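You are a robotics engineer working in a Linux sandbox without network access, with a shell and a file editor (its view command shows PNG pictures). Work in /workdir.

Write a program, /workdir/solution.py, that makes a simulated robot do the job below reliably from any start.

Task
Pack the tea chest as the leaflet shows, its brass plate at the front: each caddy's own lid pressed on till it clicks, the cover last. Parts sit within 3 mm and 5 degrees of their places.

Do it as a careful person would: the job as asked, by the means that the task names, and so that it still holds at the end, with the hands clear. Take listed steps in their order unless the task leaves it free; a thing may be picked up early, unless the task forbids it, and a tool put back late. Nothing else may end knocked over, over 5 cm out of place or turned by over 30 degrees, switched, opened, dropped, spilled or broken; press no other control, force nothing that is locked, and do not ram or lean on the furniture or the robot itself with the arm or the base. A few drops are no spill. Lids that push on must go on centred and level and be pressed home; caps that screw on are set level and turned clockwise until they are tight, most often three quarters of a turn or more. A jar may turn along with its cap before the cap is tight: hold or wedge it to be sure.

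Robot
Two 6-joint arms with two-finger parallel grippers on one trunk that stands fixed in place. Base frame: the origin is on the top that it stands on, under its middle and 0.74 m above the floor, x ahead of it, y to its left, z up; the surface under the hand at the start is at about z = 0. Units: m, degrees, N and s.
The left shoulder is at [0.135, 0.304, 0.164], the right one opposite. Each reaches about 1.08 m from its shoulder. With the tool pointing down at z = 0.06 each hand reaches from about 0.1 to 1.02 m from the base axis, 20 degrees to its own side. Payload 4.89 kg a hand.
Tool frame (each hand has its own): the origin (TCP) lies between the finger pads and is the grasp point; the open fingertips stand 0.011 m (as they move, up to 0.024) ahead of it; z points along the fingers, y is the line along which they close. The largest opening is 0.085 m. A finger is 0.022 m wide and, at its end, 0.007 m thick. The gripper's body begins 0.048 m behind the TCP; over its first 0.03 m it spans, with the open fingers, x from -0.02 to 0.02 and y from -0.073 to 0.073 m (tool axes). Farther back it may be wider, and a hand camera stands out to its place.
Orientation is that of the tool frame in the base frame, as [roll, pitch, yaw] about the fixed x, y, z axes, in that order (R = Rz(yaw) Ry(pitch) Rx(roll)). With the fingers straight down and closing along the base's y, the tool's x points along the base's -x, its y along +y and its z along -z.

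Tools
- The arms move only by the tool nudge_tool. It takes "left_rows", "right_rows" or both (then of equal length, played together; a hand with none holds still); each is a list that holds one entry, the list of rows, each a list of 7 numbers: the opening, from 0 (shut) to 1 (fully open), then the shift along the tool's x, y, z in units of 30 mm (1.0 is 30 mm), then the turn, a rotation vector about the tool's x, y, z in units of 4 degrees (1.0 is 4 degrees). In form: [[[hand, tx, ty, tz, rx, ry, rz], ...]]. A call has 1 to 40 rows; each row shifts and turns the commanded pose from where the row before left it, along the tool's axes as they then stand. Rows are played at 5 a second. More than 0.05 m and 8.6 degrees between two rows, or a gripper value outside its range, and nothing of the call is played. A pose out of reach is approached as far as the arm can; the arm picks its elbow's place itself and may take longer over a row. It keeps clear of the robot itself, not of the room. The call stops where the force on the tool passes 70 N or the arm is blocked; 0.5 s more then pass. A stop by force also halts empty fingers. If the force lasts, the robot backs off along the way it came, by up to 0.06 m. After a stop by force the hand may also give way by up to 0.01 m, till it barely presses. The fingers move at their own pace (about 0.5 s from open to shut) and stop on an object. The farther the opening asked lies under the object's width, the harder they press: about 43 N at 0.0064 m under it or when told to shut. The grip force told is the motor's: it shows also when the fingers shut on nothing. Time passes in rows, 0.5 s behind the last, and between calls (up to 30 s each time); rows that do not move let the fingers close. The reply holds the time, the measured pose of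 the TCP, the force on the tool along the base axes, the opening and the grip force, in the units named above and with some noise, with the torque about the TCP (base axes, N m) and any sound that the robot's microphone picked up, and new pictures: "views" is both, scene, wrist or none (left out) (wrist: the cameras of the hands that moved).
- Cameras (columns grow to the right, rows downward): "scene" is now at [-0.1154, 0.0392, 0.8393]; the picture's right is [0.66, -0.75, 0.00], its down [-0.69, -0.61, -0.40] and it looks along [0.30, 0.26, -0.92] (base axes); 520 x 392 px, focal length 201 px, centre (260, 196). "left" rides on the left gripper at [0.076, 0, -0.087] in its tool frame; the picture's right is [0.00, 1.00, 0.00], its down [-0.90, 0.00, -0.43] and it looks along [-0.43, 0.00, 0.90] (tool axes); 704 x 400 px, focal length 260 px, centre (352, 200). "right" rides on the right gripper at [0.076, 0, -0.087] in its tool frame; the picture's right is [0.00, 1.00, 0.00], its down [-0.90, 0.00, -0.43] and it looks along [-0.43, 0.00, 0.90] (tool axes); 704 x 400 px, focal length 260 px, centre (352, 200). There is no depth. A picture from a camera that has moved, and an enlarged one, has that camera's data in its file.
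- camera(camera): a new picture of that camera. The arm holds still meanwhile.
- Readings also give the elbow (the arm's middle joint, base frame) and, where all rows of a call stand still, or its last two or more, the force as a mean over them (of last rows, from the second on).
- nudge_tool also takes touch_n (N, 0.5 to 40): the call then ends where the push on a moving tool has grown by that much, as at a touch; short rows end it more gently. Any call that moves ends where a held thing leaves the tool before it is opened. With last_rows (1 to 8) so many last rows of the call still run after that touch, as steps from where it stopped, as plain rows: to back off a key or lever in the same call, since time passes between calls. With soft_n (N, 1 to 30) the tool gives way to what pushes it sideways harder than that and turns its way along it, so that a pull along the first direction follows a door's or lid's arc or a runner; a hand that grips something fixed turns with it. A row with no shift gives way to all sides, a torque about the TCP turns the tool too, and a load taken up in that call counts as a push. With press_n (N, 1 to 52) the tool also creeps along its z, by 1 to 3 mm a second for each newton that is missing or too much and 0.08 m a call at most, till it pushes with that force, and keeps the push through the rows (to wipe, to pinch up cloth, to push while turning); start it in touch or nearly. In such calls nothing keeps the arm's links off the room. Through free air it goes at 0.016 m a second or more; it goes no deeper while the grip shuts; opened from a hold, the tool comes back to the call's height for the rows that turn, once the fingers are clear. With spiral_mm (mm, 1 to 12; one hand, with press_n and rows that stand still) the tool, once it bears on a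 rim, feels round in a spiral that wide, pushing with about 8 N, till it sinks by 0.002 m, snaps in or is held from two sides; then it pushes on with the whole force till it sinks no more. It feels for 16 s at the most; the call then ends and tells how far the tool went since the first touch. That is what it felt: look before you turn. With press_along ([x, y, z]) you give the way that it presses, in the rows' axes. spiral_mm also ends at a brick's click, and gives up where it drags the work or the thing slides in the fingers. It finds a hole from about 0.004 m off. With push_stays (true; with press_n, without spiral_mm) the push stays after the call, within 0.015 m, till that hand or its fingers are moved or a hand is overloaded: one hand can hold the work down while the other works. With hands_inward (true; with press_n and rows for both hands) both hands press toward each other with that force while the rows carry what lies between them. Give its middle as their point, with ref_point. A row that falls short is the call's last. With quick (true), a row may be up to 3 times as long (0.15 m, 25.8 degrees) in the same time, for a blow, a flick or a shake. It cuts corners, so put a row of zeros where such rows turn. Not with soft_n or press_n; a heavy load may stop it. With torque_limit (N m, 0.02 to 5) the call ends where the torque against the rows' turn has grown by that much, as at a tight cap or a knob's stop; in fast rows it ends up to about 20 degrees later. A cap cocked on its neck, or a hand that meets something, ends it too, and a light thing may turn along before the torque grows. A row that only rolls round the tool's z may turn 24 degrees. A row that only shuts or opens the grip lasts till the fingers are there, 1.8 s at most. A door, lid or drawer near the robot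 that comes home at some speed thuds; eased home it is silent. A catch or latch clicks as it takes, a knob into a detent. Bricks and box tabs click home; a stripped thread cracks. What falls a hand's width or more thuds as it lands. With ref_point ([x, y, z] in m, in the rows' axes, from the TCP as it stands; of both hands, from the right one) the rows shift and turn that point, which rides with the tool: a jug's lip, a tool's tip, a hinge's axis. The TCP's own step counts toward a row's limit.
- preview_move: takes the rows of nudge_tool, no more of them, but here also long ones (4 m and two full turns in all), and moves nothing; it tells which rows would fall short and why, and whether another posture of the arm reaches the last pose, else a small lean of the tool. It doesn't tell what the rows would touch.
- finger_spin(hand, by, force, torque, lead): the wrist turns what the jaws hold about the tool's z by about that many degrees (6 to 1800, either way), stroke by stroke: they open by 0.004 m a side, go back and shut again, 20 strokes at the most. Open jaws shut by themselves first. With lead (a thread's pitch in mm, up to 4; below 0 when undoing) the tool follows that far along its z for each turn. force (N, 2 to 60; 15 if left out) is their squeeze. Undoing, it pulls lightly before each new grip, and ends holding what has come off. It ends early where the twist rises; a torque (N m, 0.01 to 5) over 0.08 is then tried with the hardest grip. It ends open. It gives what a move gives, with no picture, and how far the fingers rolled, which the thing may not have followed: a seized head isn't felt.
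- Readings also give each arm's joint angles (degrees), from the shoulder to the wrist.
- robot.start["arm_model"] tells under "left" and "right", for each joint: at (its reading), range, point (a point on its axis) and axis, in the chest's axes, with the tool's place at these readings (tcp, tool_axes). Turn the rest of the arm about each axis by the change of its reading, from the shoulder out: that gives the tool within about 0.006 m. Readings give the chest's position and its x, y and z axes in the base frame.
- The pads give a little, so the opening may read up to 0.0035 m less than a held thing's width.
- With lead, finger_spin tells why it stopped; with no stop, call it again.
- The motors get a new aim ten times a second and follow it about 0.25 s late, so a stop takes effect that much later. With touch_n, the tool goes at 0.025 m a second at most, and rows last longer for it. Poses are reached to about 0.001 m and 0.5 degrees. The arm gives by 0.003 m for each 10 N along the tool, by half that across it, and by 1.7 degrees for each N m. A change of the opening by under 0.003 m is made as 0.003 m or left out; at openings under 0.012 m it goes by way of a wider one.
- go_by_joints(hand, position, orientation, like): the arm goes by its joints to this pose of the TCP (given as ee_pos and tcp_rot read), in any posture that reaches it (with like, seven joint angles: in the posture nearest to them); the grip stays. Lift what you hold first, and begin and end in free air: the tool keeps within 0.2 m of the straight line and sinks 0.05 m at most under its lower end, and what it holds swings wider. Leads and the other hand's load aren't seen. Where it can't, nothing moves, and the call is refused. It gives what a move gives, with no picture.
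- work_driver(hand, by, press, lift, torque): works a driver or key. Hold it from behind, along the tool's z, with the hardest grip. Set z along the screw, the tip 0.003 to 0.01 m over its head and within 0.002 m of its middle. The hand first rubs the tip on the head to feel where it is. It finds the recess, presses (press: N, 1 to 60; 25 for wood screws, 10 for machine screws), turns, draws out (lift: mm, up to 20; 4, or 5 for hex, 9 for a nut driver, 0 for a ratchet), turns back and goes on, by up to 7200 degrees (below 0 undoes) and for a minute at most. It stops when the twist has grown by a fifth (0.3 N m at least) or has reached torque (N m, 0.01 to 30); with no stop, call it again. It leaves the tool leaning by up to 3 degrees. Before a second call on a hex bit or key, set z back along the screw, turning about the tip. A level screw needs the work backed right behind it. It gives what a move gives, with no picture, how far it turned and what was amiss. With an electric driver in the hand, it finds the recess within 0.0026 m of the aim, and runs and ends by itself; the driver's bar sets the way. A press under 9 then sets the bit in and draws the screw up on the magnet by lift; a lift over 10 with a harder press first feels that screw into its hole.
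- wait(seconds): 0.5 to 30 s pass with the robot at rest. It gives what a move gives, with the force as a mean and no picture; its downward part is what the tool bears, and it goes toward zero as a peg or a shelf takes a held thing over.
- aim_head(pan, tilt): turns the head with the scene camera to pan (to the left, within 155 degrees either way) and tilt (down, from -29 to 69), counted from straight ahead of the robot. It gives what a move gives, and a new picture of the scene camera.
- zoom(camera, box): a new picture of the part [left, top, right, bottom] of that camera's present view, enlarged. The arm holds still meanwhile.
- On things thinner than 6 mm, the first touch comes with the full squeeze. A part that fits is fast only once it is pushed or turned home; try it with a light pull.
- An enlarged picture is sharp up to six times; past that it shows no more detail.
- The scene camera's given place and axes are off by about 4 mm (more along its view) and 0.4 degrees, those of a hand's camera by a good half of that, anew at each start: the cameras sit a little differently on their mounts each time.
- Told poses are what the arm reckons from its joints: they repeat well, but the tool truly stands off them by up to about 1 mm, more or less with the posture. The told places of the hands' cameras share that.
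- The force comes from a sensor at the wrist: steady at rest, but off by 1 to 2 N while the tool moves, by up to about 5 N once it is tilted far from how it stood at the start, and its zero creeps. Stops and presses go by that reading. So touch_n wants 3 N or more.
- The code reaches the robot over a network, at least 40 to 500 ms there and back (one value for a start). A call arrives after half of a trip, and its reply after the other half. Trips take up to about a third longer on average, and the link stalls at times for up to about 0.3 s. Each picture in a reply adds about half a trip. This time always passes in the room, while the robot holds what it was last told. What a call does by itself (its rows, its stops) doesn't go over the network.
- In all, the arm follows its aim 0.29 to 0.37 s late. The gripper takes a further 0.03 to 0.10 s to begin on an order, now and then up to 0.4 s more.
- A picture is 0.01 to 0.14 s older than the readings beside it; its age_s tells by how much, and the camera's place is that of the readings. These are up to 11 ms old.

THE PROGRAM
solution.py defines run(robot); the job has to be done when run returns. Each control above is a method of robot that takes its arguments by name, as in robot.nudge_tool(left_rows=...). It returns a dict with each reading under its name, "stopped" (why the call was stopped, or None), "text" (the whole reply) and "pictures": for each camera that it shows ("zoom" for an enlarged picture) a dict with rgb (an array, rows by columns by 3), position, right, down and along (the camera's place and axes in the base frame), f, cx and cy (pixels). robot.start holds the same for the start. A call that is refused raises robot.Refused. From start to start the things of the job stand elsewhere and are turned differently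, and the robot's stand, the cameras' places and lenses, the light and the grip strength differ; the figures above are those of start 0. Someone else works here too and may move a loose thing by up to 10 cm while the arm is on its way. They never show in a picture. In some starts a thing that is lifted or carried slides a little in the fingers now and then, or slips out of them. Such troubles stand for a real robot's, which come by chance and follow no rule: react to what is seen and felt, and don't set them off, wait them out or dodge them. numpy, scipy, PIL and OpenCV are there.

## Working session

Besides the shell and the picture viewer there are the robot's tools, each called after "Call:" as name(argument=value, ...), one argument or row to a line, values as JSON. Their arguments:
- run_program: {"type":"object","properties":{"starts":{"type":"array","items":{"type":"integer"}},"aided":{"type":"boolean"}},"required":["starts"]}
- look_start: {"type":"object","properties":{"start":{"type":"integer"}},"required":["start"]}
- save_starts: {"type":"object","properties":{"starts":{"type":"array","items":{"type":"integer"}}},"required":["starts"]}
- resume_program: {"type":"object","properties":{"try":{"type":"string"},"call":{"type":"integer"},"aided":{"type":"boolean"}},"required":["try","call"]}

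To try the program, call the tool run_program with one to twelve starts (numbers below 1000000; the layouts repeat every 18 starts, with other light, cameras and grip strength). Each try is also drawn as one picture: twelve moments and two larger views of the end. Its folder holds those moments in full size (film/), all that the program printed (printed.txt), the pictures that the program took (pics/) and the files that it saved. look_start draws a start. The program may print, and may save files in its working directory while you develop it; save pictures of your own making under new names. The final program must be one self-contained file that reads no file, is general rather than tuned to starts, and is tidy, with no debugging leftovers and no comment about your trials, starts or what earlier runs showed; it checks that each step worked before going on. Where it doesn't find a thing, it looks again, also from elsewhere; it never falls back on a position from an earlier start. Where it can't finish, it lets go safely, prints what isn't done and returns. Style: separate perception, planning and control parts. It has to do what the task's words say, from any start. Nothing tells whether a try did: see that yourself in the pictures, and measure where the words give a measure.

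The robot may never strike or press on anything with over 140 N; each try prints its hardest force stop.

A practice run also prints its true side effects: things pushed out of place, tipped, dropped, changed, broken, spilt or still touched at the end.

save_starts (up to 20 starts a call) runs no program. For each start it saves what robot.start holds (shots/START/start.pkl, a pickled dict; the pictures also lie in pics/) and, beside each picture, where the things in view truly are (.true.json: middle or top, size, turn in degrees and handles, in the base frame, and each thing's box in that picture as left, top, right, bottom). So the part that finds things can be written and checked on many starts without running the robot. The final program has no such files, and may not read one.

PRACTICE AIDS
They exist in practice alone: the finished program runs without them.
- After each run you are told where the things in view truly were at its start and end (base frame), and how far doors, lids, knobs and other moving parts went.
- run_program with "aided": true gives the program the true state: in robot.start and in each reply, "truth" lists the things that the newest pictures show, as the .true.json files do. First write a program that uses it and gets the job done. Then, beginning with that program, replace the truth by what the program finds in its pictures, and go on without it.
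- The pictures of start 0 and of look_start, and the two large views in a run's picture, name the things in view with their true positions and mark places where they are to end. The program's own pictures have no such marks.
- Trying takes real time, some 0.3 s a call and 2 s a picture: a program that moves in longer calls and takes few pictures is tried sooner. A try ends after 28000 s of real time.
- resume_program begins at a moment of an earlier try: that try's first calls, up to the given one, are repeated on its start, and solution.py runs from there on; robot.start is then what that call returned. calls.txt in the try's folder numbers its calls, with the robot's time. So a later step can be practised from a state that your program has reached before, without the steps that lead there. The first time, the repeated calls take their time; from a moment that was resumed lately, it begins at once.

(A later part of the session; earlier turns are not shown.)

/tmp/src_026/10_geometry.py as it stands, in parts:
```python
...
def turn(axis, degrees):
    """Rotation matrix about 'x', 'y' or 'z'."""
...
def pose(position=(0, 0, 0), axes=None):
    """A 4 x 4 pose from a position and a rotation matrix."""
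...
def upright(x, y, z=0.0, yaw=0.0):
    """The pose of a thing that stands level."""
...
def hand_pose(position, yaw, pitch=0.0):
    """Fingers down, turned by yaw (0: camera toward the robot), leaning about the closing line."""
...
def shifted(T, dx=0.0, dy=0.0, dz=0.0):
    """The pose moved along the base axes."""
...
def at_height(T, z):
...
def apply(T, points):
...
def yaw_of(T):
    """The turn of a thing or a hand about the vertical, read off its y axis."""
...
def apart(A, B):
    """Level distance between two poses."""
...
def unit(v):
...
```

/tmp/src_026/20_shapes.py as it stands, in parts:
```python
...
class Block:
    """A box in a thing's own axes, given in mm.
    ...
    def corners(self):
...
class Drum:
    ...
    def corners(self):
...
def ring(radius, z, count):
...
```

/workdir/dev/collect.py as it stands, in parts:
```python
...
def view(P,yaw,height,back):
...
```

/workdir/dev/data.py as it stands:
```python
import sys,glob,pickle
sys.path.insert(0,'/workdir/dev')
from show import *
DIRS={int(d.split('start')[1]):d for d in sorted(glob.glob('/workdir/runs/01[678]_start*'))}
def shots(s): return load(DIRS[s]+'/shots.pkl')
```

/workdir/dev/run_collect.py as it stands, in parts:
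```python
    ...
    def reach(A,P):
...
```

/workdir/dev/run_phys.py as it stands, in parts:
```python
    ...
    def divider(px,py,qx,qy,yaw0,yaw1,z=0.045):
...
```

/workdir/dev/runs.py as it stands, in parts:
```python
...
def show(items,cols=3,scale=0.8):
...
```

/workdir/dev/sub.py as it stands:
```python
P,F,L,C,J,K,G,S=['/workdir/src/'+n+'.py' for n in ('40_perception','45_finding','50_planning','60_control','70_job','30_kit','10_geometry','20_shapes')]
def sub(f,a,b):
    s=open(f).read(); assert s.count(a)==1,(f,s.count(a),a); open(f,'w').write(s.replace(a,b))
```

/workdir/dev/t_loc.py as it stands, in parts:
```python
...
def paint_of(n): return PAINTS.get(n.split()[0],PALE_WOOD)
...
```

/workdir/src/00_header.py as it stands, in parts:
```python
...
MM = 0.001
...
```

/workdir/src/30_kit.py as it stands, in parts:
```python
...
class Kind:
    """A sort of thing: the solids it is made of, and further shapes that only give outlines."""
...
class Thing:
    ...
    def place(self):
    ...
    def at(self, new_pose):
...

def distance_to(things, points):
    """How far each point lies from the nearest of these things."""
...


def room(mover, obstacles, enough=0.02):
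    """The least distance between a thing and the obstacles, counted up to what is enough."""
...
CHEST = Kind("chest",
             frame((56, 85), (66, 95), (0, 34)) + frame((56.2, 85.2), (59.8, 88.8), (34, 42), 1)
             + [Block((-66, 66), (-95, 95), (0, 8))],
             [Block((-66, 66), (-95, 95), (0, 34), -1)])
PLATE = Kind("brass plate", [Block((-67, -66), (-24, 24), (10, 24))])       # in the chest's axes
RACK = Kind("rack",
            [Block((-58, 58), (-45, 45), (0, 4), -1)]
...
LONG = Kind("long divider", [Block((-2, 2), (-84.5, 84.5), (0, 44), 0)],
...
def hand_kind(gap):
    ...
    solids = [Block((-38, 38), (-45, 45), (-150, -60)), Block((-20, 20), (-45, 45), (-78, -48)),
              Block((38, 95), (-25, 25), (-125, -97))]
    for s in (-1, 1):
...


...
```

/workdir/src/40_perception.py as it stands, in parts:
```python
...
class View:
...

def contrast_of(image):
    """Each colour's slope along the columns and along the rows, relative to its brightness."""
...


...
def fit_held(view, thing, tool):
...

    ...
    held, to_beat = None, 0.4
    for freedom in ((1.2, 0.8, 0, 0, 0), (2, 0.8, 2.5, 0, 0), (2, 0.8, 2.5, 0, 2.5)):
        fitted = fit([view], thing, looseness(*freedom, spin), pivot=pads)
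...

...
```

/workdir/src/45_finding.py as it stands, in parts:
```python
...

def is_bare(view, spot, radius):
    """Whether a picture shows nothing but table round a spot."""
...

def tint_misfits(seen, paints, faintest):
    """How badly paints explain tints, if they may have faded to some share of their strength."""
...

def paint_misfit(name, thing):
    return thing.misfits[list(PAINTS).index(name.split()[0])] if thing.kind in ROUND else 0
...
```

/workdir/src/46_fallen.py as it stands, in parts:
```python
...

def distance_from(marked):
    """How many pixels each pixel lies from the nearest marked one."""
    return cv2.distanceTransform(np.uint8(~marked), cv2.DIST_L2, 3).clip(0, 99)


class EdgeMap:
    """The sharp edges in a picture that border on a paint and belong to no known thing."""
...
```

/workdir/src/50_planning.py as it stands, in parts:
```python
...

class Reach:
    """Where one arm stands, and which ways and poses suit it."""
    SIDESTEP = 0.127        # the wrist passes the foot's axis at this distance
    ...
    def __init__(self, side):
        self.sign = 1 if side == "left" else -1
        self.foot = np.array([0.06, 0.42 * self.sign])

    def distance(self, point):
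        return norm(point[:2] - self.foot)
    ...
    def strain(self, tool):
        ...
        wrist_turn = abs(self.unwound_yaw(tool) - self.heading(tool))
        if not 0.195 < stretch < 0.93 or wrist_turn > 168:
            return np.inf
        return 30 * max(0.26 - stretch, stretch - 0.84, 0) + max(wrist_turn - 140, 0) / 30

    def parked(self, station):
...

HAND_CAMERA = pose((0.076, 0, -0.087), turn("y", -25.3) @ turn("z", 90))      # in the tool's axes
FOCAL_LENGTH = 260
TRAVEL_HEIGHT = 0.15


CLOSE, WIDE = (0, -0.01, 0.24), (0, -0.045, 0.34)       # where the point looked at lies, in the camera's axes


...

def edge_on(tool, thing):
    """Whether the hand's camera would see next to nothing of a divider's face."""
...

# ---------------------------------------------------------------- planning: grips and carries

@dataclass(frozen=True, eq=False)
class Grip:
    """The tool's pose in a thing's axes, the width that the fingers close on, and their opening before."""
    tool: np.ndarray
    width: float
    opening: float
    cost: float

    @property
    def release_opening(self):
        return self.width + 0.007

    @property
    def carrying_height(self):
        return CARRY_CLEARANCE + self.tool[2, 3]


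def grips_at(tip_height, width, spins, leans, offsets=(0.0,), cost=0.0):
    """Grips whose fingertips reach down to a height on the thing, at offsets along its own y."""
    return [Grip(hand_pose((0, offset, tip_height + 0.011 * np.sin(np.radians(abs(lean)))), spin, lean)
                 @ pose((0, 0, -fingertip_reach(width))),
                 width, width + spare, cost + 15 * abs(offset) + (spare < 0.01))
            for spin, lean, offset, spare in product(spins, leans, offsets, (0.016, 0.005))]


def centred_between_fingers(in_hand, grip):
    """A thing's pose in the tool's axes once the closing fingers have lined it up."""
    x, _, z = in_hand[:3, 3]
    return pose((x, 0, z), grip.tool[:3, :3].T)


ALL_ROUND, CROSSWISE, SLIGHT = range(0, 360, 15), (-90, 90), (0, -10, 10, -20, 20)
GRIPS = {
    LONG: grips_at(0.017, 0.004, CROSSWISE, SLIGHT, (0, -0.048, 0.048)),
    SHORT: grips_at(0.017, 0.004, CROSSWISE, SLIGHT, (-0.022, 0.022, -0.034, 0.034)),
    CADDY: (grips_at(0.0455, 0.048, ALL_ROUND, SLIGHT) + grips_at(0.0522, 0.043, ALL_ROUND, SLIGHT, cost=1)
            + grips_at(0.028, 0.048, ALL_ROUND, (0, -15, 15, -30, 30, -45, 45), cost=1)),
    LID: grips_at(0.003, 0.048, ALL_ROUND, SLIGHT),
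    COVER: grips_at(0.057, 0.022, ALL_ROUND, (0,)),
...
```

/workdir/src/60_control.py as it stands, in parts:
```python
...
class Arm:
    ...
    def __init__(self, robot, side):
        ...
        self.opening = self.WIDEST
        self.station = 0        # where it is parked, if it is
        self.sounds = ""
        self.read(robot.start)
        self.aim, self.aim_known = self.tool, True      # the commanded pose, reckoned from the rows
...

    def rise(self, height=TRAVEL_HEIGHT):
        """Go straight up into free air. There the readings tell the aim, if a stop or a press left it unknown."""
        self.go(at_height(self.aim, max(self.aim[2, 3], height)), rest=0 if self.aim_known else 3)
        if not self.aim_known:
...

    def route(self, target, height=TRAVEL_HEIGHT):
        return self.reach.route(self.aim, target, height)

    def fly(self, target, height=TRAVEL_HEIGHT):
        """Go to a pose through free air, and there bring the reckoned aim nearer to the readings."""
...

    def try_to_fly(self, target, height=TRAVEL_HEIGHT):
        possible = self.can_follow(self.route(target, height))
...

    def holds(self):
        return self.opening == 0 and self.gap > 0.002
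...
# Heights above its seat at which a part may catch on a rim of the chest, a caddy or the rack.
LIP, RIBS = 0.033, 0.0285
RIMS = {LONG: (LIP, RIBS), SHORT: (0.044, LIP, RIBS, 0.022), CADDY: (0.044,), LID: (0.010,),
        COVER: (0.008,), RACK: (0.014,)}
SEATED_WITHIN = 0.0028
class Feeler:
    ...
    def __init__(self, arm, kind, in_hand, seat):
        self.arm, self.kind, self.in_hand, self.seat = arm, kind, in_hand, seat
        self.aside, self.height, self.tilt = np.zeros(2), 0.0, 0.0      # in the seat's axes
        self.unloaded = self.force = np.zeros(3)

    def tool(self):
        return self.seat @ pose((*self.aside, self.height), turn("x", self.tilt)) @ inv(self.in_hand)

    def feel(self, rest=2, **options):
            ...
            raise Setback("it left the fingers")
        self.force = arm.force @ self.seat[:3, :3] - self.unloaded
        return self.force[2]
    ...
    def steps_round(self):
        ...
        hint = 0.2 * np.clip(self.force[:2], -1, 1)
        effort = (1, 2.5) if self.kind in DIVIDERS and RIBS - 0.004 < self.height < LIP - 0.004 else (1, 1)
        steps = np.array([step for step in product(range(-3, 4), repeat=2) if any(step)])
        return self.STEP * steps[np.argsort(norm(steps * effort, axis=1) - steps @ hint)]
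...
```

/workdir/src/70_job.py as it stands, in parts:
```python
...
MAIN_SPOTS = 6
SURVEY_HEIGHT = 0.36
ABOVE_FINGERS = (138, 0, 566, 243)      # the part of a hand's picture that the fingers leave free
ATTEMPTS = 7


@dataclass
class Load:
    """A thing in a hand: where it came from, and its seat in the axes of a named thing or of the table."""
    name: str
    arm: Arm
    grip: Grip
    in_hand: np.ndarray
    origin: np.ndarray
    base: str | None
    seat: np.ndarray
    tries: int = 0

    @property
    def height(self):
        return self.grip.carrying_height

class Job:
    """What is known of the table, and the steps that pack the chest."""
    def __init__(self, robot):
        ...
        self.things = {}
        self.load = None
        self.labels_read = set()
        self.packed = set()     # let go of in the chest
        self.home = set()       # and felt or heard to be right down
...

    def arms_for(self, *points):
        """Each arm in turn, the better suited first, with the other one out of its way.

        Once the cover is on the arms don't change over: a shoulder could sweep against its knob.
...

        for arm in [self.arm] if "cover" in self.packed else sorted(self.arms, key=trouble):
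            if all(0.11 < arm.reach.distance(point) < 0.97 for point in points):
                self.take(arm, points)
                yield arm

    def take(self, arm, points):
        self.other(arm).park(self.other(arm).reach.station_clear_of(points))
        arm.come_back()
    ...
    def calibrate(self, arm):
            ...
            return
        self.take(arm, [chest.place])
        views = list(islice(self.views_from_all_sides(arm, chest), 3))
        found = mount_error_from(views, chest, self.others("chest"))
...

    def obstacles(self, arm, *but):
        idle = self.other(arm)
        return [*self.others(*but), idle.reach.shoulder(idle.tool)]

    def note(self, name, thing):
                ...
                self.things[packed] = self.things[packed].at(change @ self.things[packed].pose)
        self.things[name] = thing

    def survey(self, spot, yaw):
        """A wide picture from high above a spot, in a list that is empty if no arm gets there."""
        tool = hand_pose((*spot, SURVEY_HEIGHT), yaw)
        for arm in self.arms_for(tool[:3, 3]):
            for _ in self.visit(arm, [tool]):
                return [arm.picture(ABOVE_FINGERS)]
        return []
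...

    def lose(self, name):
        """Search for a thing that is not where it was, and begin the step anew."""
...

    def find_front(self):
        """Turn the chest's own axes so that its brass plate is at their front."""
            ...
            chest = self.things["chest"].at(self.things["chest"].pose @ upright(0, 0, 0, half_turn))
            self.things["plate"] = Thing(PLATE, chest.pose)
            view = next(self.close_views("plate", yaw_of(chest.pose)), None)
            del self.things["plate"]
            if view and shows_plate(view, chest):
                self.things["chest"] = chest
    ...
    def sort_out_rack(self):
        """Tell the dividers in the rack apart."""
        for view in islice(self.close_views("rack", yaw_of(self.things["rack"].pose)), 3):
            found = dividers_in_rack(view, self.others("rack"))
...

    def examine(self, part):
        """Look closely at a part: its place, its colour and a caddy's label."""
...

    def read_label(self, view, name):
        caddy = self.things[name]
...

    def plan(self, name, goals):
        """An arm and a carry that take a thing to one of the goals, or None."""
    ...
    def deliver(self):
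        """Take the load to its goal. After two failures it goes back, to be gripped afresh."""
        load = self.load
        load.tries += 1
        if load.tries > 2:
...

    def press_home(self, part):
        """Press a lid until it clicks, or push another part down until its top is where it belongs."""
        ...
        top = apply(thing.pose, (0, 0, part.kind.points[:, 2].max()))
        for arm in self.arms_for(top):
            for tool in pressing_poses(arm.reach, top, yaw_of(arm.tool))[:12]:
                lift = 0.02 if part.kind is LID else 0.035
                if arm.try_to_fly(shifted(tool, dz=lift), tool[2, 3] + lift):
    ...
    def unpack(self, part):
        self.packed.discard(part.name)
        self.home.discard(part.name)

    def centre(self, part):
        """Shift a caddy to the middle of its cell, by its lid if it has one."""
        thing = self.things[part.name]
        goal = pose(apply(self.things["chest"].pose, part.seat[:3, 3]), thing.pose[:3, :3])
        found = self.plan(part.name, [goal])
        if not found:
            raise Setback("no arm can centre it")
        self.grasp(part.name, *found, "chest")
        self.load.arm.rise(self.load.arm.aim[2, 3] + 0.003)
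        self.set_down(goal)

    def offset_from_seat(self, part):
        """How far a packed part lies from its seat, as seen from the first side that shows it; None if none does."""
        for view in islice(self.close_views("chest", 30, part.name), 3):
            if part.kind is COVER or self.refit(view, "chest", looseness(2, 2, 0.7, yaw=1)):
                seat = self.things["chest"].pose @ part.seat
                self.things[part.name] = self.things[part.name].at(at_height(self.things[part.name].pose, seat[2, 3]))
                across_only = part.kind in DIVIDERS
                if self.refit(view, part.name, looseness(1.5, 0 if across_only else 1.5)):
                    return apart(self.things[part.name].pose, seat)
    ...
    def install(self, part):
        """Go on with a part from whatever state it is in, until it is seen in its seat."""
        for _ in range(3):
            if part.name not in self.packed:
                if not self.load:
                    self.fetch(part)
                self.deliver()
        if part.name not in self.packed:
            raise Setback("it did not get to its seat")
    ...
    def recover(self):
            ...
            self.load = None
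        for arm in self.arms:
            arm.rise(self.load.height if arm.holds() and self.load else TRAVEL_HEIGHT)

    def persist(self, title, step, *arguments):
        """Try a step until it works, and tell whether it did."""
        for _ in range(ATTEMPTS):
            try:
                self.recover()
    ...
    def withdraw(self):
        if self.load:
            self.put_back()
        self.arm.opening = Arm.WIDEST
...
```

```bash
cd /workdir/dev; rm -rf backup/src_031; cp -r ../src backup/src_031; python3 - <<'E'
from sub import *
W='/workdir/src/46_fallen.py'
# ---- kit
sub(K,'Block((38, 95), (-25, 25), (-125, -97))]','Block((38, 95), (-25, 25), (-125, -97)),\n              Block((62, 90), (-15, 15), (-97, -89))]')
sub(K,'''def distance_to(things, points):''','''def stood(kind, axes):
    """The pose of a thing that is turned so and rests on the level of the origin, its middle right above it."""
    return pose((*-(axes @ kind.middle)[:2], -(kind.points @ axes[2]).min()), axes)


def distance_to(things, points):''')
# ---- reach
sub(L,'''        self.foot = np.array([0.06, 0.42 * self.sign])
''','''        self.foot = np.array([0.06, 0.42 * self.sign])
        self.backdrop = np.inf      # the x at which the leaflets stand, leaning back to the wall
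''')
sub(L,'''        if not 0.195 < stretch < 0.93 or wrist_turn > 168:
            return np.inf
        return 30 * max(0.26 - stretch, stretch - 0.84, 0) + max(wrist_turn - 140, 0) / 30
''','''        if not 0.195 < stretch < 0.93 or wrist_turn > 168 or not self.keeps_off_the_room(tool):
            return np.inf
        return 30 * max(0.26 - stretch, stretch - 0.84, 0) + max(wrist_turn - 140, 0) / 30

    def keeps_off_the_room(self, tool):
        """Whether the wrist's joints stay above what may stand on the table, and clear of the backdrop."""
        wrist, heading = self.wrist(tool), np.radians(self.heading(tool))
        outward = unit(np.cross(tool[:3, 2], (-np.sin(heading), np.cos(heading), 0)))
        camera = apply(tool, HAND_CAMERA[:3, 3])
        return wrist[2] - 0.1 * max(outward[2], 0) > 0.13 and all(
            x + girth < self.backdrop + min(0.7 * z, 0.21) for (x, _, z), girth in ((wrist, 0.07), (camera, 0.03)))
''')
sub(L,'''class Reach:
''','''HAND_CAMERA = pose((0.076, 0, -0.087), turn("y", -25.3) @ turn("z", 90))      # in the tool's axes
LEAFLETS_BEHIND_CHEST = 0.21


class Reach:
''')
sub(L,'''HAND_CAMERA = pose((0.076, 0, -0.087), turn("y", -25.3) @ turn("z", 90))      # in the tool's axes
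FOCAL_LENGTH = 260
TRAVEL_HEIGHT = 0.15


CLOSE''','''FOCAL_LENGTH = 260
TRAVEL_HEIGHT = 0.15
SURVEY_SPOTS = [(0.2, 0.2), (0.34, 0.2), (0.2, -0.2), (0.34, -0.2), (0.2, 0.62), (0.34, 0.62),
                (0.34, 0.42), (0.28, 0.0), (0.34, -0.45), (0.42, 0.2), (0.42, -0.2), (0.34, 0.85)]
MAIN_SPOTS = 6
CLOSE''')
sub(L,'''def edge_on(tool, thing):''','''def search_stations(lost):
    """Guesses at a lost thing and the sides to look from: where it was last, and then ever farther off."""
    spots = [upright(x, y) for x in (0.16, 0.42) for y in np.arange(-0.45, 0.9, 0.22)]
    spots = [(lost.at(spot), 0) for spot in sorted(spots, key=lambda spot: apart(spot, lost.pose))]
    return iter([(lost, 0), *spots[:2], (lost, 90), *spots[2:], (lost, -90)])


def edge_on(tool, thing):''')
s=open(L).read()
a=s.index('# ---------------------------------------------------------------- planning: grips and carries')
s=s[:a]+'''# ---------------------------------------------------------------- planning: grips

@dataclass(frozen=True, eq=False)
class Grip:
    """The tool's pose in a thing's axes, the width that the fingers close on, and their opening before."""
    tool: np.ndarray
    width: float
    opening: float
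    cost: float
    grounded: bool = False      # the fingertips have to go down to what the thing lies on

    @property
    def release_opening(self):
        return self.width + 0.007


def grips_at(tip_height, width, spins, leans, offsets=(0.0,), cost=0.0):
    """Grips whose fingertips reach down to a height on the thing, at offsets along its own y.

    Fingers that lean far take hold with their lower corners.
    """
    def tool(spin, lean, offset):
        corner = 0.008 * (abs(lean) > 25)
        height = tip_height + (0.011 - corner) * np.sin(np.radians(abs(lean)))
        return hand_pose((0, offset, height), spin, lean) @ pose((corner * np.sign(lean), 0, -fingertip_reach(width)))

    return [Grip(tool(spin, lean, offset), width, width + spare, cost + 15 * abs(offset) + (spare < 0.01))
            for spin, lean, offset, spare in product(spins, leans, offsets, (0.016, 0.005))]


def as_it_lies(kind, attitudes, grips, **changes):
    """These grips from above, on a thing in each of these attitudes."""
    return [replace(grip, tool=inv(stood(kind, axes)) @ grip.tool, **changes) for axes in attitudes for grip in grips]


ALL_ROUND, CROSSWISE = range(0, 360, 15), (-90, 90)
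SLIGHT, STEEP = (0, -10, 10, -20, 20), (0, -15, 15, -30, 30, -45, 45, -60, 60)
UPRIGHT, UPSIDE_DOWN = [np.eye(3)], [turn("x", 180)]
ON_END, ON_SIDE = [turn("x", 90), turn("x", -90)], [turn("y", 90), turn("y", -90)]

# For a thing that stands and goes to its seat.
GRIPS = {
    LONG: grips_at(0.017, 0.004, CROSSWISE, SLIGHT, (0, -0.048, 0.048)),
    SHORT: grips_at(0.017, 0.004, CROSSWISE, SLIGHT, (-0.022, 0.022, -0.034, 0.034)),
    CADDY: (grips_at(0.0455, 0.048, ALL_ROUND, SLIGHT) + grips_at(0.0522, 0.043, ALL_ROUND, SLIGHT, cost=1)
            + grips_at(0.028, 0.048, ALL_ROUND, STEEP[:-2], cost=1)),
    LID: grips_at(0.003, 0.048, ALL_ROUND, SLIGHT),
    COVER: grips_at(0.057, 0.022, ALL_ROUND, (0,)),
}


@lru_cache
def spare_grips(kind):
    """For a thing that has to be stood up, or taken out of a corner."""
    if kind is COVER:
        return grips_at(0.057, 0.022, ALL_ROUND, STEEP[:5])
    if kind in ROUND:
        tips = (0.003,) if kind is LID else (0.018, 0.032, 0.0455)
        return as_it_lies(kind, UPRIGHT + UPSIDE_DOWN,
                          [grip for tip in tips for grip in grips_at(tip, 0.048, ALL_ROUND, STEEP)])
    length = kind.points[:, 1].max()
    offsets = (-0.012, 0.012, -0.042, 0.042, 0.014 - length, length - 0.014)
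    faces = [grip for tip, cost in ((0.017, 0), (0.03, 1.5))
             for grip in grips_at(tip, 0.004, CROSSWISE, STEEP, offsets, cost)]
    return (as_it_lies(kind, UPRIGHT + UPSIDE_DOWN, faces)
            + as_it_lies(kind, ON_SIDE, grips_at(-0.008, 0.044, CROSSWISE, STEEP, offsets[:4], 1))
            + as_it_lies(kind, ON_SIDE, grips_at(0.0015, 0.044, CROSSWISE, STEEP, offsets[:4], 2), grounded=True))


def centred_between_fingers(in_hand, grip):
    """A thing's pose in the tool's axes once the closing fingers have lined it up."""
    lined_up = inv(grip.tool)
    lined_up[[0, 2], 3] = in_hand[[0, 2], 3]
    return lined_up


def backed_off(tool, distance):
    return tool @ pose((0, 0, -distance))


# ---------------------------------------------------------------- planning: carries

CARRY_CLEARANCE = 0.085     # of a carried thing's foot above the table
LEAST_ROOM = 0.001


@dataclass(frozen=True, eq=False)
class Carry:
    """A way to move a thing from where it is to a goal pose."""
    thing: Thing
    grip: Grip
    goal: np.ndarray

    @property
    def pick(self):
        return self.thing.pose @ self.grip.tool

    @property
    def drop(self):
        return self.goal @ self.grip.tool

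    @cached_property
    def height(self):
        """The height of the TCP on the way."""
        load = apply(inv(self.grip.tool), self.thing.kind.points)
        hang = max(-(load @ tool[2, :3]).min() for tool in (self.pick, self.drop))
        return max(CARRY_CLEARANCE + hang, self.pick[2, 3] + 0.03)

    def route(self, reach):
        return reach.route(self.pick, self.drop, self.height)


def carries(reach, thing, goals, grips, obstacles, shunned=()):
    """The ways for an arm to take a thing to one of the goals without touching others, best first.

    Picks like the shunned ones, which have failed before, come last.
    """
    costs = {}

    def pose_cost(tool, opening):
        key = (np.round(tool, 4) + 0.0).tobytes(), opening
        if key not in costs:
            hand = hand_at(tool, opening)
            costs[key] = reach.strain(tool) + awkwardness(tool) if hand.points[:, 2].min() > 0 else np.inf
            if np.isfinite(costs[key]):
                spare = room(hand, [*obstacles, reach.shoulder(tool)])
                costs[key] += max(0.008 - spare, 0) / 0.002 if spare > LEAST_ROOM else np.inf
        return costs[key]

    def from_above(thing_pose, grip, most_roll):
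        _, closing, pointing = thing_pose[2, :3] @ grip.tool[:3, :3]
        return pointing < -0.45 and abs(closing) < most_roll

    def picking_cost(grip):
        pick = thing.pose @ grip.tool
        failures = sum(norm(pick - before) < 0.3 and apart(pick, before) < 0.01 for before in shunned)
        return grip.cost + pose_cost(pick, grip.opening) + 4 * abs(pick[2, 1]) + 10 * failures

    def load_is_clear(carry):
        return room(hand_at(carry.pick, carry.grip.opening), [thing]) > 0 and all(
            room(thing.at(tool @ inv(carry.grip.tool)), [reach.shoulder(tool)]) > 0.008
            for leg in carry.route(reach) for tool in leg[::-2])

    picks = {grip: picking_cost(grip) for grip in grips if from_above(thing.pose, grip, 0.77)}
    options = {Carry(thing, grip, goal): cost + pose_cost(goal @ grip.tool, grip.release_opening)
               for grip, cost in picks.items() if np.isfinite(cost) for goal in goals if from_above(goal, grip, 0.05)}
    return filter(load_is_clear, sorted((c for c in options if np.isfinite(options[c])), key=options.get))


def pressing_poses(reach, point, yaw):
    """Tool poses with the lowest edge of the shut fingertips on a point, those nearest to this yaw first."""
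    def cost(tool):
        return reach.strain(tool) + awkwardness(upright(0, 0, 0, -yaw) @ tool)

    tools = [hand_pose(point, yaw + aside, lean) @ pose((0.011 * np.sign(lean), 0, -fingertip_reach(0)))
             for aside in range(-180, 180, 30) for lean in SLIGHT]
    return sorted((tool for tool in tools if np.isfinite(cost(tool))), key=cost)


# ---------------------------------------------------------------- planning: stops on the way to the seat

def seats_in_rack(divider, attitudes, rack, others):
    """The seats in the rack's axes at which a divider can stand in a free slot, in these attitudes."""
    along = (0, -0.02, 0.02) if attitudes is ON_END else (0,)
    seats = [upright(x, y, 0.004, yaw) @ stood(divider.kind, axes)
             for x, y, yaw, axes in product(RACK_SLOTS, along, (0, 180), attitudes)]
    return [seat for seat in seats if room(divider.at(rack.pose @ seat), others) > 0.004]


def seats_on_table(thing, attitudes):
    """The poses round the origin in which a thing may be put down in these attitudes."""
    if thing.kind is COVER:
        return [upright(0, 0, 0, yaw) for yaw in (0, 180)]
    if attitudes is UPRIGHT:
        return [upright(0, 0, 0, yaw) for yaw in ((0, -30, 30) if thing.kind is CADDY and thing.stands else ALL_ROUND)]
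    return [upright(0, 0, 0, yaw) @ stood(thing.kind, axes @ turn("z", spin)) for yaw in ALL_ROUND[::3]
            for axes in attitudes for spin in (ALL_ROUND[:12] if thing.kind in ROUND else (0,))]


def free_patches(thing, seats, reaches, obstacles):
    """Patches of table for a thing at these seats, clear of the obstacles and in good reach; the best first."""
    def cost(place):
        distances = [reach.distance(place[:3, 3]) for reach in reaches]
        return sum(5 * max(0.3 - d, d - 0.8, 0) for d in distances) + apart(place, thing.pose)

    points = np.vstack([thing.at(seat).points for seat in seats]) / MM
    patch = Kind("patch", [Block(*zip(points.min(axis=0), points.max(axis=0)))])
    places = [upright(x, y) for x in np.arange(0.16, reaches[0].backdrop - 0.03 - points[:, 0].max() * MM, 0.02)
              for y in np.arange(-0.4, 0.85, 0.02)]
    return (Thing(patch, place) for place in sorted(places, key=cost)
            if all(room(obstacle, [Thing(patch, place)], 0.04) > 0.035 for obstacle in obstacles))
'''
open(L,'w').write(s)

# ---- perception
sub(P,'for freedom in ((1.2, 0.8, 0, 0, 0), (2, 0.8, 2.5, 0, 0), (2, 0.8, 2.5, 0, 2.5)):','for freedom in ((1.2, 0.8, 0, 0, 0), (2, 0.8, 2.5, 0, 0), (2, 0.8, 2.5, 0, 2.5), (4, 0.8, 4, 0, 7)):')
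s=open(F).read(); a=s.index('def is_bare'); b=s.index('def tint_misfits')
s=s[:a]+'''def covered_by(view, points):
    """The pixels within the hull of these points."""
    hull = cv2.convexHull(np.int32(view.project(points).clip(-5000, 5000)))
    return cv2.fillConvexPoly(np.zeros(view.size[::-1], np.uint8), hull, 1) > 0


def surroundings(patch):
    """Points on the table round a patch of it."""
    return (patch.points[::4, None] * (1, 1, 0) + ring(0.025, 0, 8)).reshape(-1, 3)


def is_bare(view, patch, known):
    """Whether a picture shows nothing but table and known things on a patch and round it."""
    if not view.shows(surroundings(patch)).all():
        return False
    explained = np.any([covered_by(view, thing.points) for thing in known], axis=0)
    table = covered_by(view, surroundings(patch)) & (distance_from(explained) > 7)
    return (norm(view.contrast, axis=0).mean(axis=-1)[table].max(initial=0) < 0.055
            and np.abs(tint_of(view, view.image[table])[:, :2]).max(initial=0) < 0.4)


'''+s[b:]
open(F,'w').write(s)
d='''def distance_from(marked):
    """How many pixels each pixel lies from the nearest marked one."""
    return cv2.distanceTransform(np.uint8(~marked), cv2.DIST_L2, 3).clip(0, 99)


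'''
sub(W,d,''); sub(P,'def contrast_of(image):',d+'def contrast_of(image):')
E
grep -n "LEAST_SUPPORT" ../src/*.py | head; cat core.py | head -20 | cut -c1-200
```

```text
../src/45_finding.py:107:LEAST_SUPPORT = {CHEST: 0.55, FULL_RACK: 0.6, LONG: 0.5, SHORT: 0.5, CADDY: 0.6, LID: 0.7, COVER: 0.68}
../src/45_finding.py:112:    if thing.support < LEAST_SUPPORT[thing.kind]:
../src/70_job.py:161:        there = thing is not None and thing.support > LEAST_SUPPORT[thing.kind]
import sys,glob,time;sys.path.insert(0,'/workdir/dev')
for f in sorted(glob.glob('/workdir/src/[0-4]*.py')): exec(compile(open(f).read(),f,'exec'))
from data import DIRS,shots,load,sheet
import pickle
np.set_printoptions(precision=2,suppress=True,linewidth=170)
def mkview(q,err=None): return View(q,hand_at(q['tcp'],q['gap']),np.zeros(6) if err is None else err)
def truth(s,q=None):
    T=pickle.load(open(DIRS[s]+'/truth.pkl','rb')) if s!=17 else {}
    ts=list(T.values()) if T else [t for q2 in shots(s) for t in q2['truth']]
    D={t['name']+(str(t['centre'][0]) if 'short' in t['name'] else ''):t for t in ts}
    if q: D.update({t['name']+(str(t['centre'][0]) if 'short' in t['name'] else ''):t for t in q['truth']})
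    W={}
    for n,t in D.items():
        k={'long':LONG,'short':SHORT}.get(n.split()[0]) or (CADDY if 'tea caddy' in n else LID if 'caddy lid' in n else COVER if 'cover' in n else None)
        if k: W[n]=Thing(k,upright(*t['centre'][:2],t['foot_top_z'][0],t['yaw']+90));W[n].colour=n.split()[0]
    x,y=W['long divider'].place[:2]
    W['chest']=Thing(CHEST,upright(x,y-0.235));W['rack']=Thing(RACK,upright(x-0.04,y))
    return W
def overlay(v,things,k=2,others=()):
    im=cv2.resize(v.image.clip(0,255).astype('u1'),None,fx=k,fy=k,interpolation=cv2.INTER_CUBIC)
```

```bash
cd /workdir/dev; python3 - <<'E'
from sub import *
W='/workdir/src/46_fallen.py'
sub(K,'Block((38, 95), (-25, 25), (-125, -97)),\n              Block((62, 90), (-15, 15), (-97, -89))]','Block((38, 100), (-25, 25), (-125, -97))]')
sub(F,'LEAST_SUPPORT = {CHEST: 0.55, FULL_RACK: 0.6, LONG','LEAST_SUPPORT = {CHEST: 0.55, FULL_RACK: 0.6, RACK: 0.55, LONG')
sub(F,'''def paint_misfit(name, thing):''','''def paint_of(name):
    plain = {"rack": PAINTS["black"], "cover": DARK_WOOD}
    return PAINTS.get(name.split()[0], plain.get(name, PALE_WOOD))


def paint_misfit(name, thing):''')
# ---- control
sub(C,'''        self.station = 0        # where it is parked, if it is
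''','''        self.station = 0        # where it is parked, if it is
        self.travel_height = TRAVEL_HEIGHT
''')
sub(C,'''    def rise(self, height=TRAVEL_HEIGHT):''','''    def rise(self, height=None):''')
sub(C,'''max(self.aim[2, 3], height)), rest=0''','''max(self.aim[2, 3], height or self.travel_height)), rest=0''')
sub(C,'''    def route(self, target, height=TRAVEL_HEIGHT):
        return self.reach.route(self.aim, target, height)

    def fly(self, target, height=TRAVEL_HEIGHT):''','''    def route(self, target, height=None):
        return self.reach.route(self.aim, target, height or self.travel_height)

    def fly(self, target, height=None):''')
sub(C,'def try_to_fly(self, target, height=TRAVEL_HEIGHT):','def try_to_fly(self, target, height=None):')
sub(C,'''    def holds(self):''','''    def close_on(self, pick, grip):
        """Slide the open fingers round a thing and shut them."""
        if grip.grounded:
            touched = self.follow(line(self.aim, shifted(pick, dz=-0.005)), touch_n=3)
            if self.tool[2, 3] > pick[2, 3] + 0.005:
                raise Setback("the fingers met something on the way down")
            advance = fingertip_reach(grip.width) - fingertip_reach(grip.opening)
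            self.go(shifted(self.aim, dz=advance if touched else 0))
        else:
            self.go(pick, touch_n=6)
        self.set_opening(0)
        if not max(grip.width - 0.004, 0.002) < self.gap < grip.width + 0.003:
            raise Setback("the fingers did not close on it")

    def let_go(self, opening):
        """Open the fingers, and draw them out along their length."""
        self.set_opening(opening)
        self.go(backed_off(self.aim, 0.04), rest=0 if self.aim_known else 3)

    def holds(self):''')
sub(C,'''LIP, RIBS = 0.033, 0.0285
RIMS = {LONG: (LIP, RIBS), SHORT: (0.044, LIP, RIBS, 0.022), CADDY: (0.044,), LID: (0.010,),
        COVER: (0.008,), RACK: (0.014,)}''','''LIP, RIBS, BARS = 0.033, 0.0285, 0.014
RIMS = {LONG: (LIP, RIBS), SHORT: (0.044, LIP, RIBS, 0.022), CADDY: (0.044,), LID: (0.010,), COVER: (0.008,)}''')
sub(C,'''        self.aside, self.height, self.tilt = np.zeros(2), 0.0, 0.0      # in the seat's axes
''','''        self.axes = turn("z", np.degrees(np.arctan2(seat[1, 0], seat[0, 0])))       # level, with the seat's x
        self.aside, self.height, self.tilt = np.zeros(2), 0.0, 0.0
''')
sub(C,'''        return self.seat @ pose((*self.aside, self.height), turn("x", self.tilt)) @ inv(self.in_hand)''',
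'''        above_seat = shifted(self.seat, *self.axes @ (*self.aside, self.height))
        return above_seat @ pose(axes=turn("x", self.tilt)) @ inv(self.in_hand)''')
sub(C,'arm.force @ self.seat[:3, :3] - self.unloaded','arm.force @ self.axes - self.unloaded')
sub(C,'''        effort = (1, 2.5) if self.kind in DIVIDERS and RIBS - 0.004 < self.height < LIP - 0.004 else (1, 1)
''','''        at_groove = RIBS - 0.004 < self.height < LIP - 0.004 or self.height < BARS + 0.003
        effort = (1, 2.5) if self.kind in DIVIDERS and at_groove else (1, 1)
''')

# ---- job
s=open(J).read()
a=s.index('SURVEY_SPOTS = '); b=s.index('class Job:')
s=s[:a]+'''SURVEY_HEIGHT = 0.36
ABOVE_FINGERS = (138, 0, 566, 243)      # the part of a hand's picture that the fingers leave free
ATTEMPTS = 10       # at each step of the job
MOVES = 7           # of things in one attempt


@dataclass
class Move:
    """An arm's carry of a thing to a seat, which is given in the axes of a named base or of the table."""
    name: str
    arm: Arm
    carry: Carry
    base: str | None
    seat: np.ndarray
    in_hand: np.ndarray = None      # the thing's pose in the tool's axes, once it is held
    tries: int = 0


'''+s[b:]
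open(J,'w').write(s)
sub(J,'''        self.load = None
        self.labels_read = set()
''','''        self.astray = {}        # for each thing that is not where it was, the stations left to look from
        self.failed_picks = []
        self.move = None        # the one whose thing is in a hand
        self.labels_read = set()
''')
sub(J,'''    def arms_for(self, *points):
        """Each arm in turn, the better suited first, with the other one out of its way.
''','''    def arms_for(self, *points):
        """The arms that may work at these points, the better suited first.
''')
sub(J,'''        for arm in [self.arm] if "cover" in self.packed else sorted(self.arms, key=trouble):
            if all(0.11 < arm.reach.distance(point) < 0.97 for point in points):
                self.take(arm, points)
                yield arm

    def take(self, arm, points):
        self.other(arm).park''','''        arms = [self.arm] if "cover" in self.packed else sorted(self.arms, key=trouble)
        return [arm for arm in arms if all(0.11 < arm.reach.distance(point) < 0.97 for point in points)]

    def take(self, arm, *points):
        """Make an arm the working one, with the other one out of its way."""
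        self.other(arm).park''')
sub(J,'''        self.take(arm, [chest.place])
''','''        self.take(arm, chest.place)
''')
sub(J,'''    def obstacles(self, arm, *but):
        idle = self.other(arm)
        return [*self.others(*but), idle.reach.shoulder(idle.tool)]
''','''    def obstacles(self, arm, but=None, points=()):
        """The things on the table, and the other arm's shoulder once it has made room at these points."""
        idle = self.other(arm)
        station = max(idle.station, idle.reach.station_clear_of(points))
        return [*self.others(but), idle.reach.shoulder(idle.reach.parked(station))]
''')
sub(J,'''        self.things[name] = thing

    def survey''','''            for arm in self.arms:
                arm.reach.backdrop = thing.place[0] + LEAFLETS_BEHIND_CHEST
        self.things[name] = thing
        for arm in self.arms:
            arm.travel_height = max(TRAVEL_HEIGHT, *(other.points[:, 2].max() + 0.045 for other in self.others()))

    def survey''')
sub(J,'''        for arm in self.arms_for(tool[:3, 3]):
            for _ in''','''        for arm in self.arms_for(tool[:3, 3]):
            self.take(arm, tool[:3, 3])
            for _ in''')
s=open(J).read()
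a=s.index('    def lose(self, name):'); b=s.index('    def find_front(self):')
s=s[:a]+'''    def mislay(self, name):
        """Note that a thing has to be looked for."""
        self.astray.setdefault(name, search_stations(self.things[name]))
        self.labels_read.discard(name)

    def lose(self, name):
        """Begin the step anew, for a thing is not where it was."""
        self.mislay(name)
        raise Setback(f"the {name} was not where it had been")

    def find_astray(self):
        """Find what has fallen or was moved, and also the neighbours that have gone with it."""
        for name in sorted(self.astray, key=lambda name: name != "chest"):
            if self.things[name].kind in (CHEST, FULL_RACK):
                self.search([name], self.things[name].place)
            else:
                missing = []
                if not any(self.locate(name, *station, missing) for station in self.astray[name]):
                    raise Setback(f"the {name} is nowhere to be seen")
                for neighbour in list(missing):
                    self.locate(neighbour, self.things[neighbour], 0, [])
            del self.astray[name]

    def locate(self, name, guess, yaw, missing):
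        """Look for a thing in any attitude round a guess, from afar and then from near; tell if it was found.

        The names of other things that the last pictures show to be out of place are left in missing.
        """
        for framing, radius in ((WIDE, 0.2), (CLOSE, 0.05)):
            views = list(islice(self.views_of(guess, yaw, framing=framing), 3))
            missing[:] = [other for other in self.loose_in(views) if other != name and not self.refit(views, other, 3)]
            guess = len(views) > 1 and find_anyhow(views, guess, paint_of(name), radius, self.others(name, *missing))
            if not guess:
                return False
        self.note(name, guess)
        self.labels_read.discard(name)
        return True

    def loose_in(self, views):
        """The names of the loose, standing things that two of these pictures show."""
        return [name for name, thing in self.things.items() if name not in ("chest", *self.packed) and thing.stands
                and sum(view.shows(thing.points).mean() > 0.8 for view in views) > 1]

    def refit(self, views, name, leeway, along=None, rise=0.0):
        """Bring a thing's pose up to date from pictures, and tell whether it was there.

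        It may have moved so many mm across, along and upward.
        """
        thing = self.things[name]
        loose = looseness(leeway, leeway if along is None else along, rise, yaw=0 if thing.kind in ROUND else leeway / 2)
        fitted = fit(views, thing, loose, self.others(name), thing.pose if thing.stands else pose(thing.middle))
        there = fitted is not None and fitted.support > LEAST_SUPPORT[thing.kind]
        if there:
            self.note(name, fitted)
        return there

    def views_of(self, thing, yaw=0.0, detail=None, framing=CLOSE, also=()):
        """Pictures of a thing from one side after another, by whichever arm can take them.

        None is edge-on to the detail that matters. An arm that can also work at further points goes first.
        """
        for arm in dict.fromkeys([*self.arms_for(thing.middle, *also), *self.arms_for(thing.middle)]):
            self.calibrate(arm)
            self.take(arm, thing.middle)
            yield from self.views_from_all_sides(arm, thing, yaw, detail, framing)

'''+s[b:]
open(J,'w').write(s)
sub(J,'''            self.things["plate"] = Thing(PLATE, chest.pose)
            view = next(self.close_views("plate", yaw_of(chest.pose)), None)
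            del self.things["plate"]
''','''            view = next(self.views_of(Thing(PLATE, chest.pose), yaw_of(chest.pose)), None)
''')
sub(J,'''islice(self.close_views("rack", yaw_of(self.things["rack"].pose)), 3)''','''islice(self.views_of(self.things["rack"], yaw_of(self.pose_of("rack"))), 3)''')
s=open(J).read()
a=s.index('    def examine(self, part):'); b=s.index('    def read_label(')
s=s[:a]+'''    def examine(self, name):
        """Look closely at a standing thing: its place, its colour and a caddy's label."""
        thing, seen_from = self.things[name], []
        facing = yaw_of(thing.pose) if thing.kind in DIVIDERS else 0
        for earlier, view in enumerate(islice(self.views_of(thing, facing, also=[self.things["chest"].place]), 4)):
            if self.refit([view], name, 4):
                if thing.kind in ROUND and not seen_from:
                    self.check_colour(view, name)
                seen_from.append(unit(view.eye - self.things[name].place))
                if thing.kind is not CADDY or name in self.labels_read or self.read_label(view, name):
                    return
            elif earlier and not seen_from:
                break
        if not seen_from:
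            self.lose(name)
        blank_side = np.degrees(np.arctan2(*np.sum(seen_from, axis=0)[1::-1]))
        self.things[name] = self.things[name].at(upright(*self.things[name].place, blank_side))

    def check_colour(self, view, name):
        thing = self.things[name]
        thing.misfits = (thing.misfits + colour_misfits(view, thing)) / 2
        loose = {key: other for key, other in self.things.items() if other.kind is thing.kind and key not in self.packed}
        self.things.update(renamed_by_paint(loose))
        self.labels_read -= {key for key in loose if self.things[key] is not loose[key]}
        if self.things[name] is not thing:
            raise Setback("that one has another colour")

'''+s[b:]
a=s.index('    def plan(self, name, goals):'); b=s.index('    def press_home(')
s=s[:a]+'''    def plan(self, name, base, seats, grips):
        """A move that takes a thing to one of these seats, or None."""
        thing, base_pose = self.things[name], self.pose_of(base)
        goals = [base_pose @ seat for seat in seats]
        points = [thing.middle, *(goal[:3, 3] for goal in goals[:1])]
        for arm in self.arms_for(*points):
            obstacles = self.obstacles(arm, name, points)
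            for carry in islice(carries(arm.reach, thing, goals, grips, obstacles, self.failed_picks), 40):
                self.calibrate(arm)
                self.take(arm, *points)
                if arm.can_follow(arm.route(carry.pick) + carry.route(arm.reach)):
                    return Move(name, arm, carry, base, inv(base_pose) @ carry.goal)
        return None

    def plan_to_seat(self, part):
        if not self.things[part.name].stands or (part.kind is CADDY and part.name not in self.labels_read):
            return None
        base = part.name.replace("lid", "caddy") if part.kind is LID else "chest"
        seat = upright(0, 0, 0.05) if part.kind is LID else part.seat
        seats = [seat @ upright(0, 0, 0, yaw) for yaw in same_looking_turns(part.kind)]
        return self.plan(part.name, base, seats, GRIPS[part.kind])

    def plan_to_rack(self, name, attitudes):
        divider = self.things[name]
        seats = seats_in_rack(divider, attitudes, self.things["rack"], self.others(name, "rack"))
        elsewhere = [seat for seat in seats if norm(divider.at(self.pose_of("rack") @ seat).middle - divider.middle) > 0.01]
        return self.plan(name, "rack", elsewhere, spare_grips(divider.kind))

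    def plan_to_table(self, name, attitudes):
        """A move that takes a thing to bare table where it is easier to get at, or None."""
        thing = self.things[name]
        seats = seats_on_table(thing, attitudes)
        nearest = [min((arm.reach for arm in self.arms), key=lambda reach: abs(reach.distance(point) - 0.55))
                   for point in (thing.place, self.things["chest"].place)]
        views, tried = [], []
        for patch in islice(free_patches(thing, seats, nearest, self.others(name)), 300):
            if any(apart(patch.pose, before) < 0.05 for before in tried):
                continue
            if not any(view.frames(surroundings(patch)).all() for view in views):
                views += self.survey(patch.place[:2] + (0.05, 0), 0)
            if any(is_bare(view, patch, self.others()) for view in views):
                tried.append(patch.pose)
                goals = [patch.pose @ seat for seat in seats]
                move = (thing.stands and self.plan(name, None, goals, GRIPS[thing.kind])
                        or self.plan(name, None, goals, spare_grips(thing.kind)))
                if move or len(tried) == 4:
                    return move
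        return None

    def plan_detour(self, name):
        """A move that brings a thing nearer to standing free, or else takes a neighbour out of its way."""
        thing = self.things[name]
        if not can_be_gripped(thing, self.others(name)):
            moves = []
        elif thing.kind in DIVIDERS:
            self.examine("rack")
            moves = [(self.plan_to_rack, name, attitudes) for attitudes in (UPRIGHT, ON_END, UPSIDE_DOWN)]
            moves.append((self.plan_to_table, name, ON_SIDE))
        else:
            moves = [(self.plan_to_table, name, attitudes) for attitudes in (UPRIGHT, ON_SIDE)[:1 + (thing.kind in ROUND)]]
        crowding = {key: room(other, [thing], 0.06) for key, other in self.things.items()
                    if other.kind in (*ROUND, COVER) and other.stands and key not in (name, *self.packed)}
        moves += [(self.plan_to_table, key, UPRIGHT) for key in sorted(crowding, key=crowding.get) if crowding[key] < 0.06]
        return next(filter(None, (planner(*arguments) for planner, *arguments in moves)), None)

    def grasp(self, move):
        """Close the fingers on a thing, after a last look from just above it."""
        name, arm, grip = move.name, move.arm, move.carry.grip
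        arm.opening = grip.opening
        near = backed_off(move.carry.pick, 0.045)
        arm.fly(at_height(near, max(near[2, 3], 0.105)))
        thing = self.things[name]
        seen_edge_on = thing.kind in DIVIDERS and thing.stands
        if not self.refit([arm.look_at(thing)], name, 2, along=0.3 if seen_edge_on else None):
            self.lose(name)
        move.carry = replace(move.carry, thing=self.things[name])
        near = backed_off(move.carry.pick, 0.045)
        try:
            arm.go(at_height(near, arm.aim[2, 3]))
            arm.go(near, touch_n=6)
            arm.close_on(move.carry.pick, grip)
        except Setback:
            self.failed_picks.append(move.carry.pick)
            self.mislay(name)
            arm.let_go(grip.opening)
            raise
        move.in_hand = centred_between_fingers(inv(arm.tool) @ self.pose_of(name), grip)
        self.move = move

    def fetch(self, part):
        """Take a part in hand for its seat or, if no arm can carry it there, begin a detour."""
        if not self.things[part.name].stands:
            self.mislay(part.name)
        self.find_astray()
        if self.things[part.name].stands:
            self.examine(part.name)
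        move = self.plan_to_seat(part) or self.plan_detour(part.name)
        if not move:
            self.mislay(part.name)
            raise Setback("no arm can carry it")
        self.grasp(move)

    def goal(self):
        return self.pose_of(self.move.base) @ self.move.seat

    def bring_over(self):
        """Carry the load to where the camera sees both it and its goal, and measure both there."""
        move, goal = self.move, self.goal()
        arm, name, height = move.arm, move.name, move.carry.height
        arm.rise(height)
        self.take(arm, goal[:3, 3])
        above = at_height(goal @ move.carry.grip.tool, height + 0.015)
        ahead = shifted(above, *(-0.035 * unit(above[:2, 0])))
        if not any(arm.try_to_fly(tool, height) for tool in (ahead, above) if np.isfinite(arm.reach.strain(tool))):
            raise Setback("its goal is out of reach")
        thing = self.things[name].at(arm.tool @ move.in_hand)
        view = arm.look_at(thing, self.things[move.base] if move.base else thing.at(goal))
        held = fit_held(view, thing, arm.tool)
        if held is None:
            raise Setback(f"the {name} was not seen in the hand")
        self.things[name], move.in_hand = held, inv(arm.tool) @ held.pose
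        if move.base and not self.refit([view], move.base, 2, rise=0.7 * (move.base == "chest")) and move.base != "rack":
            self.lose("chest")

    def set_down(self, goal, rims=()):
        """Lower the load to a goal and let go of it. Tell how far above the goal it came to rest."""
        move, arm = self.move, self.move.arm
        arm.go(at_height(goal @ inv(move.in_hand), arm.aim[2, 3]))
        arm.sounds = ""
        height = Feeler(arm, self.things[move.name].kind, move.in_hand, goal).lower(rims)
        self.release(goal)
        return height

    def release(self, resting_pose):
        move, arm = self.move, self.move.arm
        self.note(move.name, self.things[move.name].at(resting_pose))
        self.move = None
        arm.follow(line(arm.aim, at_height(arm.aim, arm.tool[2, 3] - 0.0005)))
        arm.let_go(move.carry.grip.release_opening)

    def deliver(self):
        """Take the load to its goal. After two failures it goes back, to be gripped afresh."""
        move = self.move
        kind = move.carry.thing.kind
        move.tries += 1
        if move.tries > 2:
            self.put_back()
            return
        if "chest" in self.astray:
            self.find_astray()
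        self.bring_over()
        height = self.set_down(self.goal(), {None: (), "rack": (BARS,)}.get(move.base, RIMS[kind]))
        if move.base not in (None, "rack"):
            self.packed.add(move.name)
            if move.arm.heard_click() or (kind is not LID and height < SEATED_WITHIN) or kind is CADDY:
                self.home.add(move.name)

    def put_back(self):
        """Take the load back to where it came from, and let go of it as soon as it rests on something."""
        move, arm = self.move, self.move.arm
        origin = move.carry.thing
        self.failed_picks.append(move.carry.pick)
        self.take(arm, origin.middle)
        arm.fly(at_height(origin.pose @ inv(move.in_hand), move.carry.height), move.carry.height)
        try:
            self.set_down(origin.pose, (BARS,) if origin.kind in DIVIDERS and origin.stands else ())
        except Setback:
            if self.move and arm.holds():
                self.release(arm.tool @ move.in_hand)
        self.mislay(move.name)

'''+s[b:]
open(J,'w').write(s)
sub(J,'''        for arm in self.arms_for(top):
''','''        for arm in self.arms_for(top):
            self.take(arm, top)
''')
sub(J,'''        self.home.discard(part.name)
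''','''        self.home.discard(part.name)
        self.mislay(part.name)
''')
sub(J,'''        goal = pose(apply(self.things["chest"].pose, part.seat[:3, 3]), thing.pose[:3, :3])
        found = self.plan(part.name, [goal])
        if not found:
            raise Setback("no arm can centre it")
        self.grasp(part.name, *found, "chest")
        self.load.arm.rise(self.load.arm.aim[2, 3] + 0.003)
        self.set_down(goal)
''','''        seat = pose(part.seat[:3, 3], (inv(self.pose_of("chest")) @ thing.pose)[:3, :3])
        move = self.plan(part.name, "chest", [seat], GRIPS[part.kind])
        if not move:
            raise Setback("no arm can centre it")
        self.grasp(move)
        move.arm.rise(move.arm.aim[2, 3] + 0.003)
        self.set_down(self.goal())
''')
sub(J,'''islice(self.close_views("chest", 30, part.name), 3):
            if part.kind is COVER or self.refit(view, "chest", looseness(2, 2, 0.7, yaw=1)):''','''islice(self.views_of(self.things["chest"], 30, self.things[part.name]), 3):
            if part.kind is COVER or self.refit([view], "chest", 2, rise=0.7):''')
sub(J,'''                across_only = part.kind in DIVIDERS
                if self.refit(view, part.name, looseness(1.5, 0 if across_only else 1.5)):''','''                if self.refit([view], part.name, 1.5, along=0 if part.kind in DIVIDERS else None):''')
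sub(J,'''        for _ in range(3):
            if part.name not in self.packed:
                if not self.load:
                    self.fetch(part)
                self.deliver()
''','''        for _ in range(MOVES):
            if not self.move and part.name not in self.packed:
                self.fetch(part)
            if self.move:
                self.deliver()
''')
s=open(J).read()
a=s.index('        load = self.load\n        if load and not'); b=s.index('    def persist')
s=s[:a]+'''        move = self.move
        if move and not move.arm.holds():
            slipped = move.arm.tool @ move.in_hand
            beneath = [place for place in (move.carry.thing.pose, self.goal()) if apart(place, slipped) < 0.01]
            self.things[move.name] = self.things[move.name].at([*beneath, upright(*slipped[:2, 3])][0])
            self.mislay(move.name)
            self.move = None
        for arm in self.arms:
            arm.rise(self.move.carry.height if self.move and arm is move.arm else None)

'''+s[b:]
s=s.replace('''        if self.load:
            self.put_back()''','''        if self.move:
            self.put_back()''')
open(J,'w').write(s)
E
grep -n "self.load\|close_views\|looseness" ../src/70_job.py
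```

```text
202:        loose = looseness(leeway, leeway if along is None else along, rise, yaw=0 if thing.kind in ROUND else leeway / 2)
```

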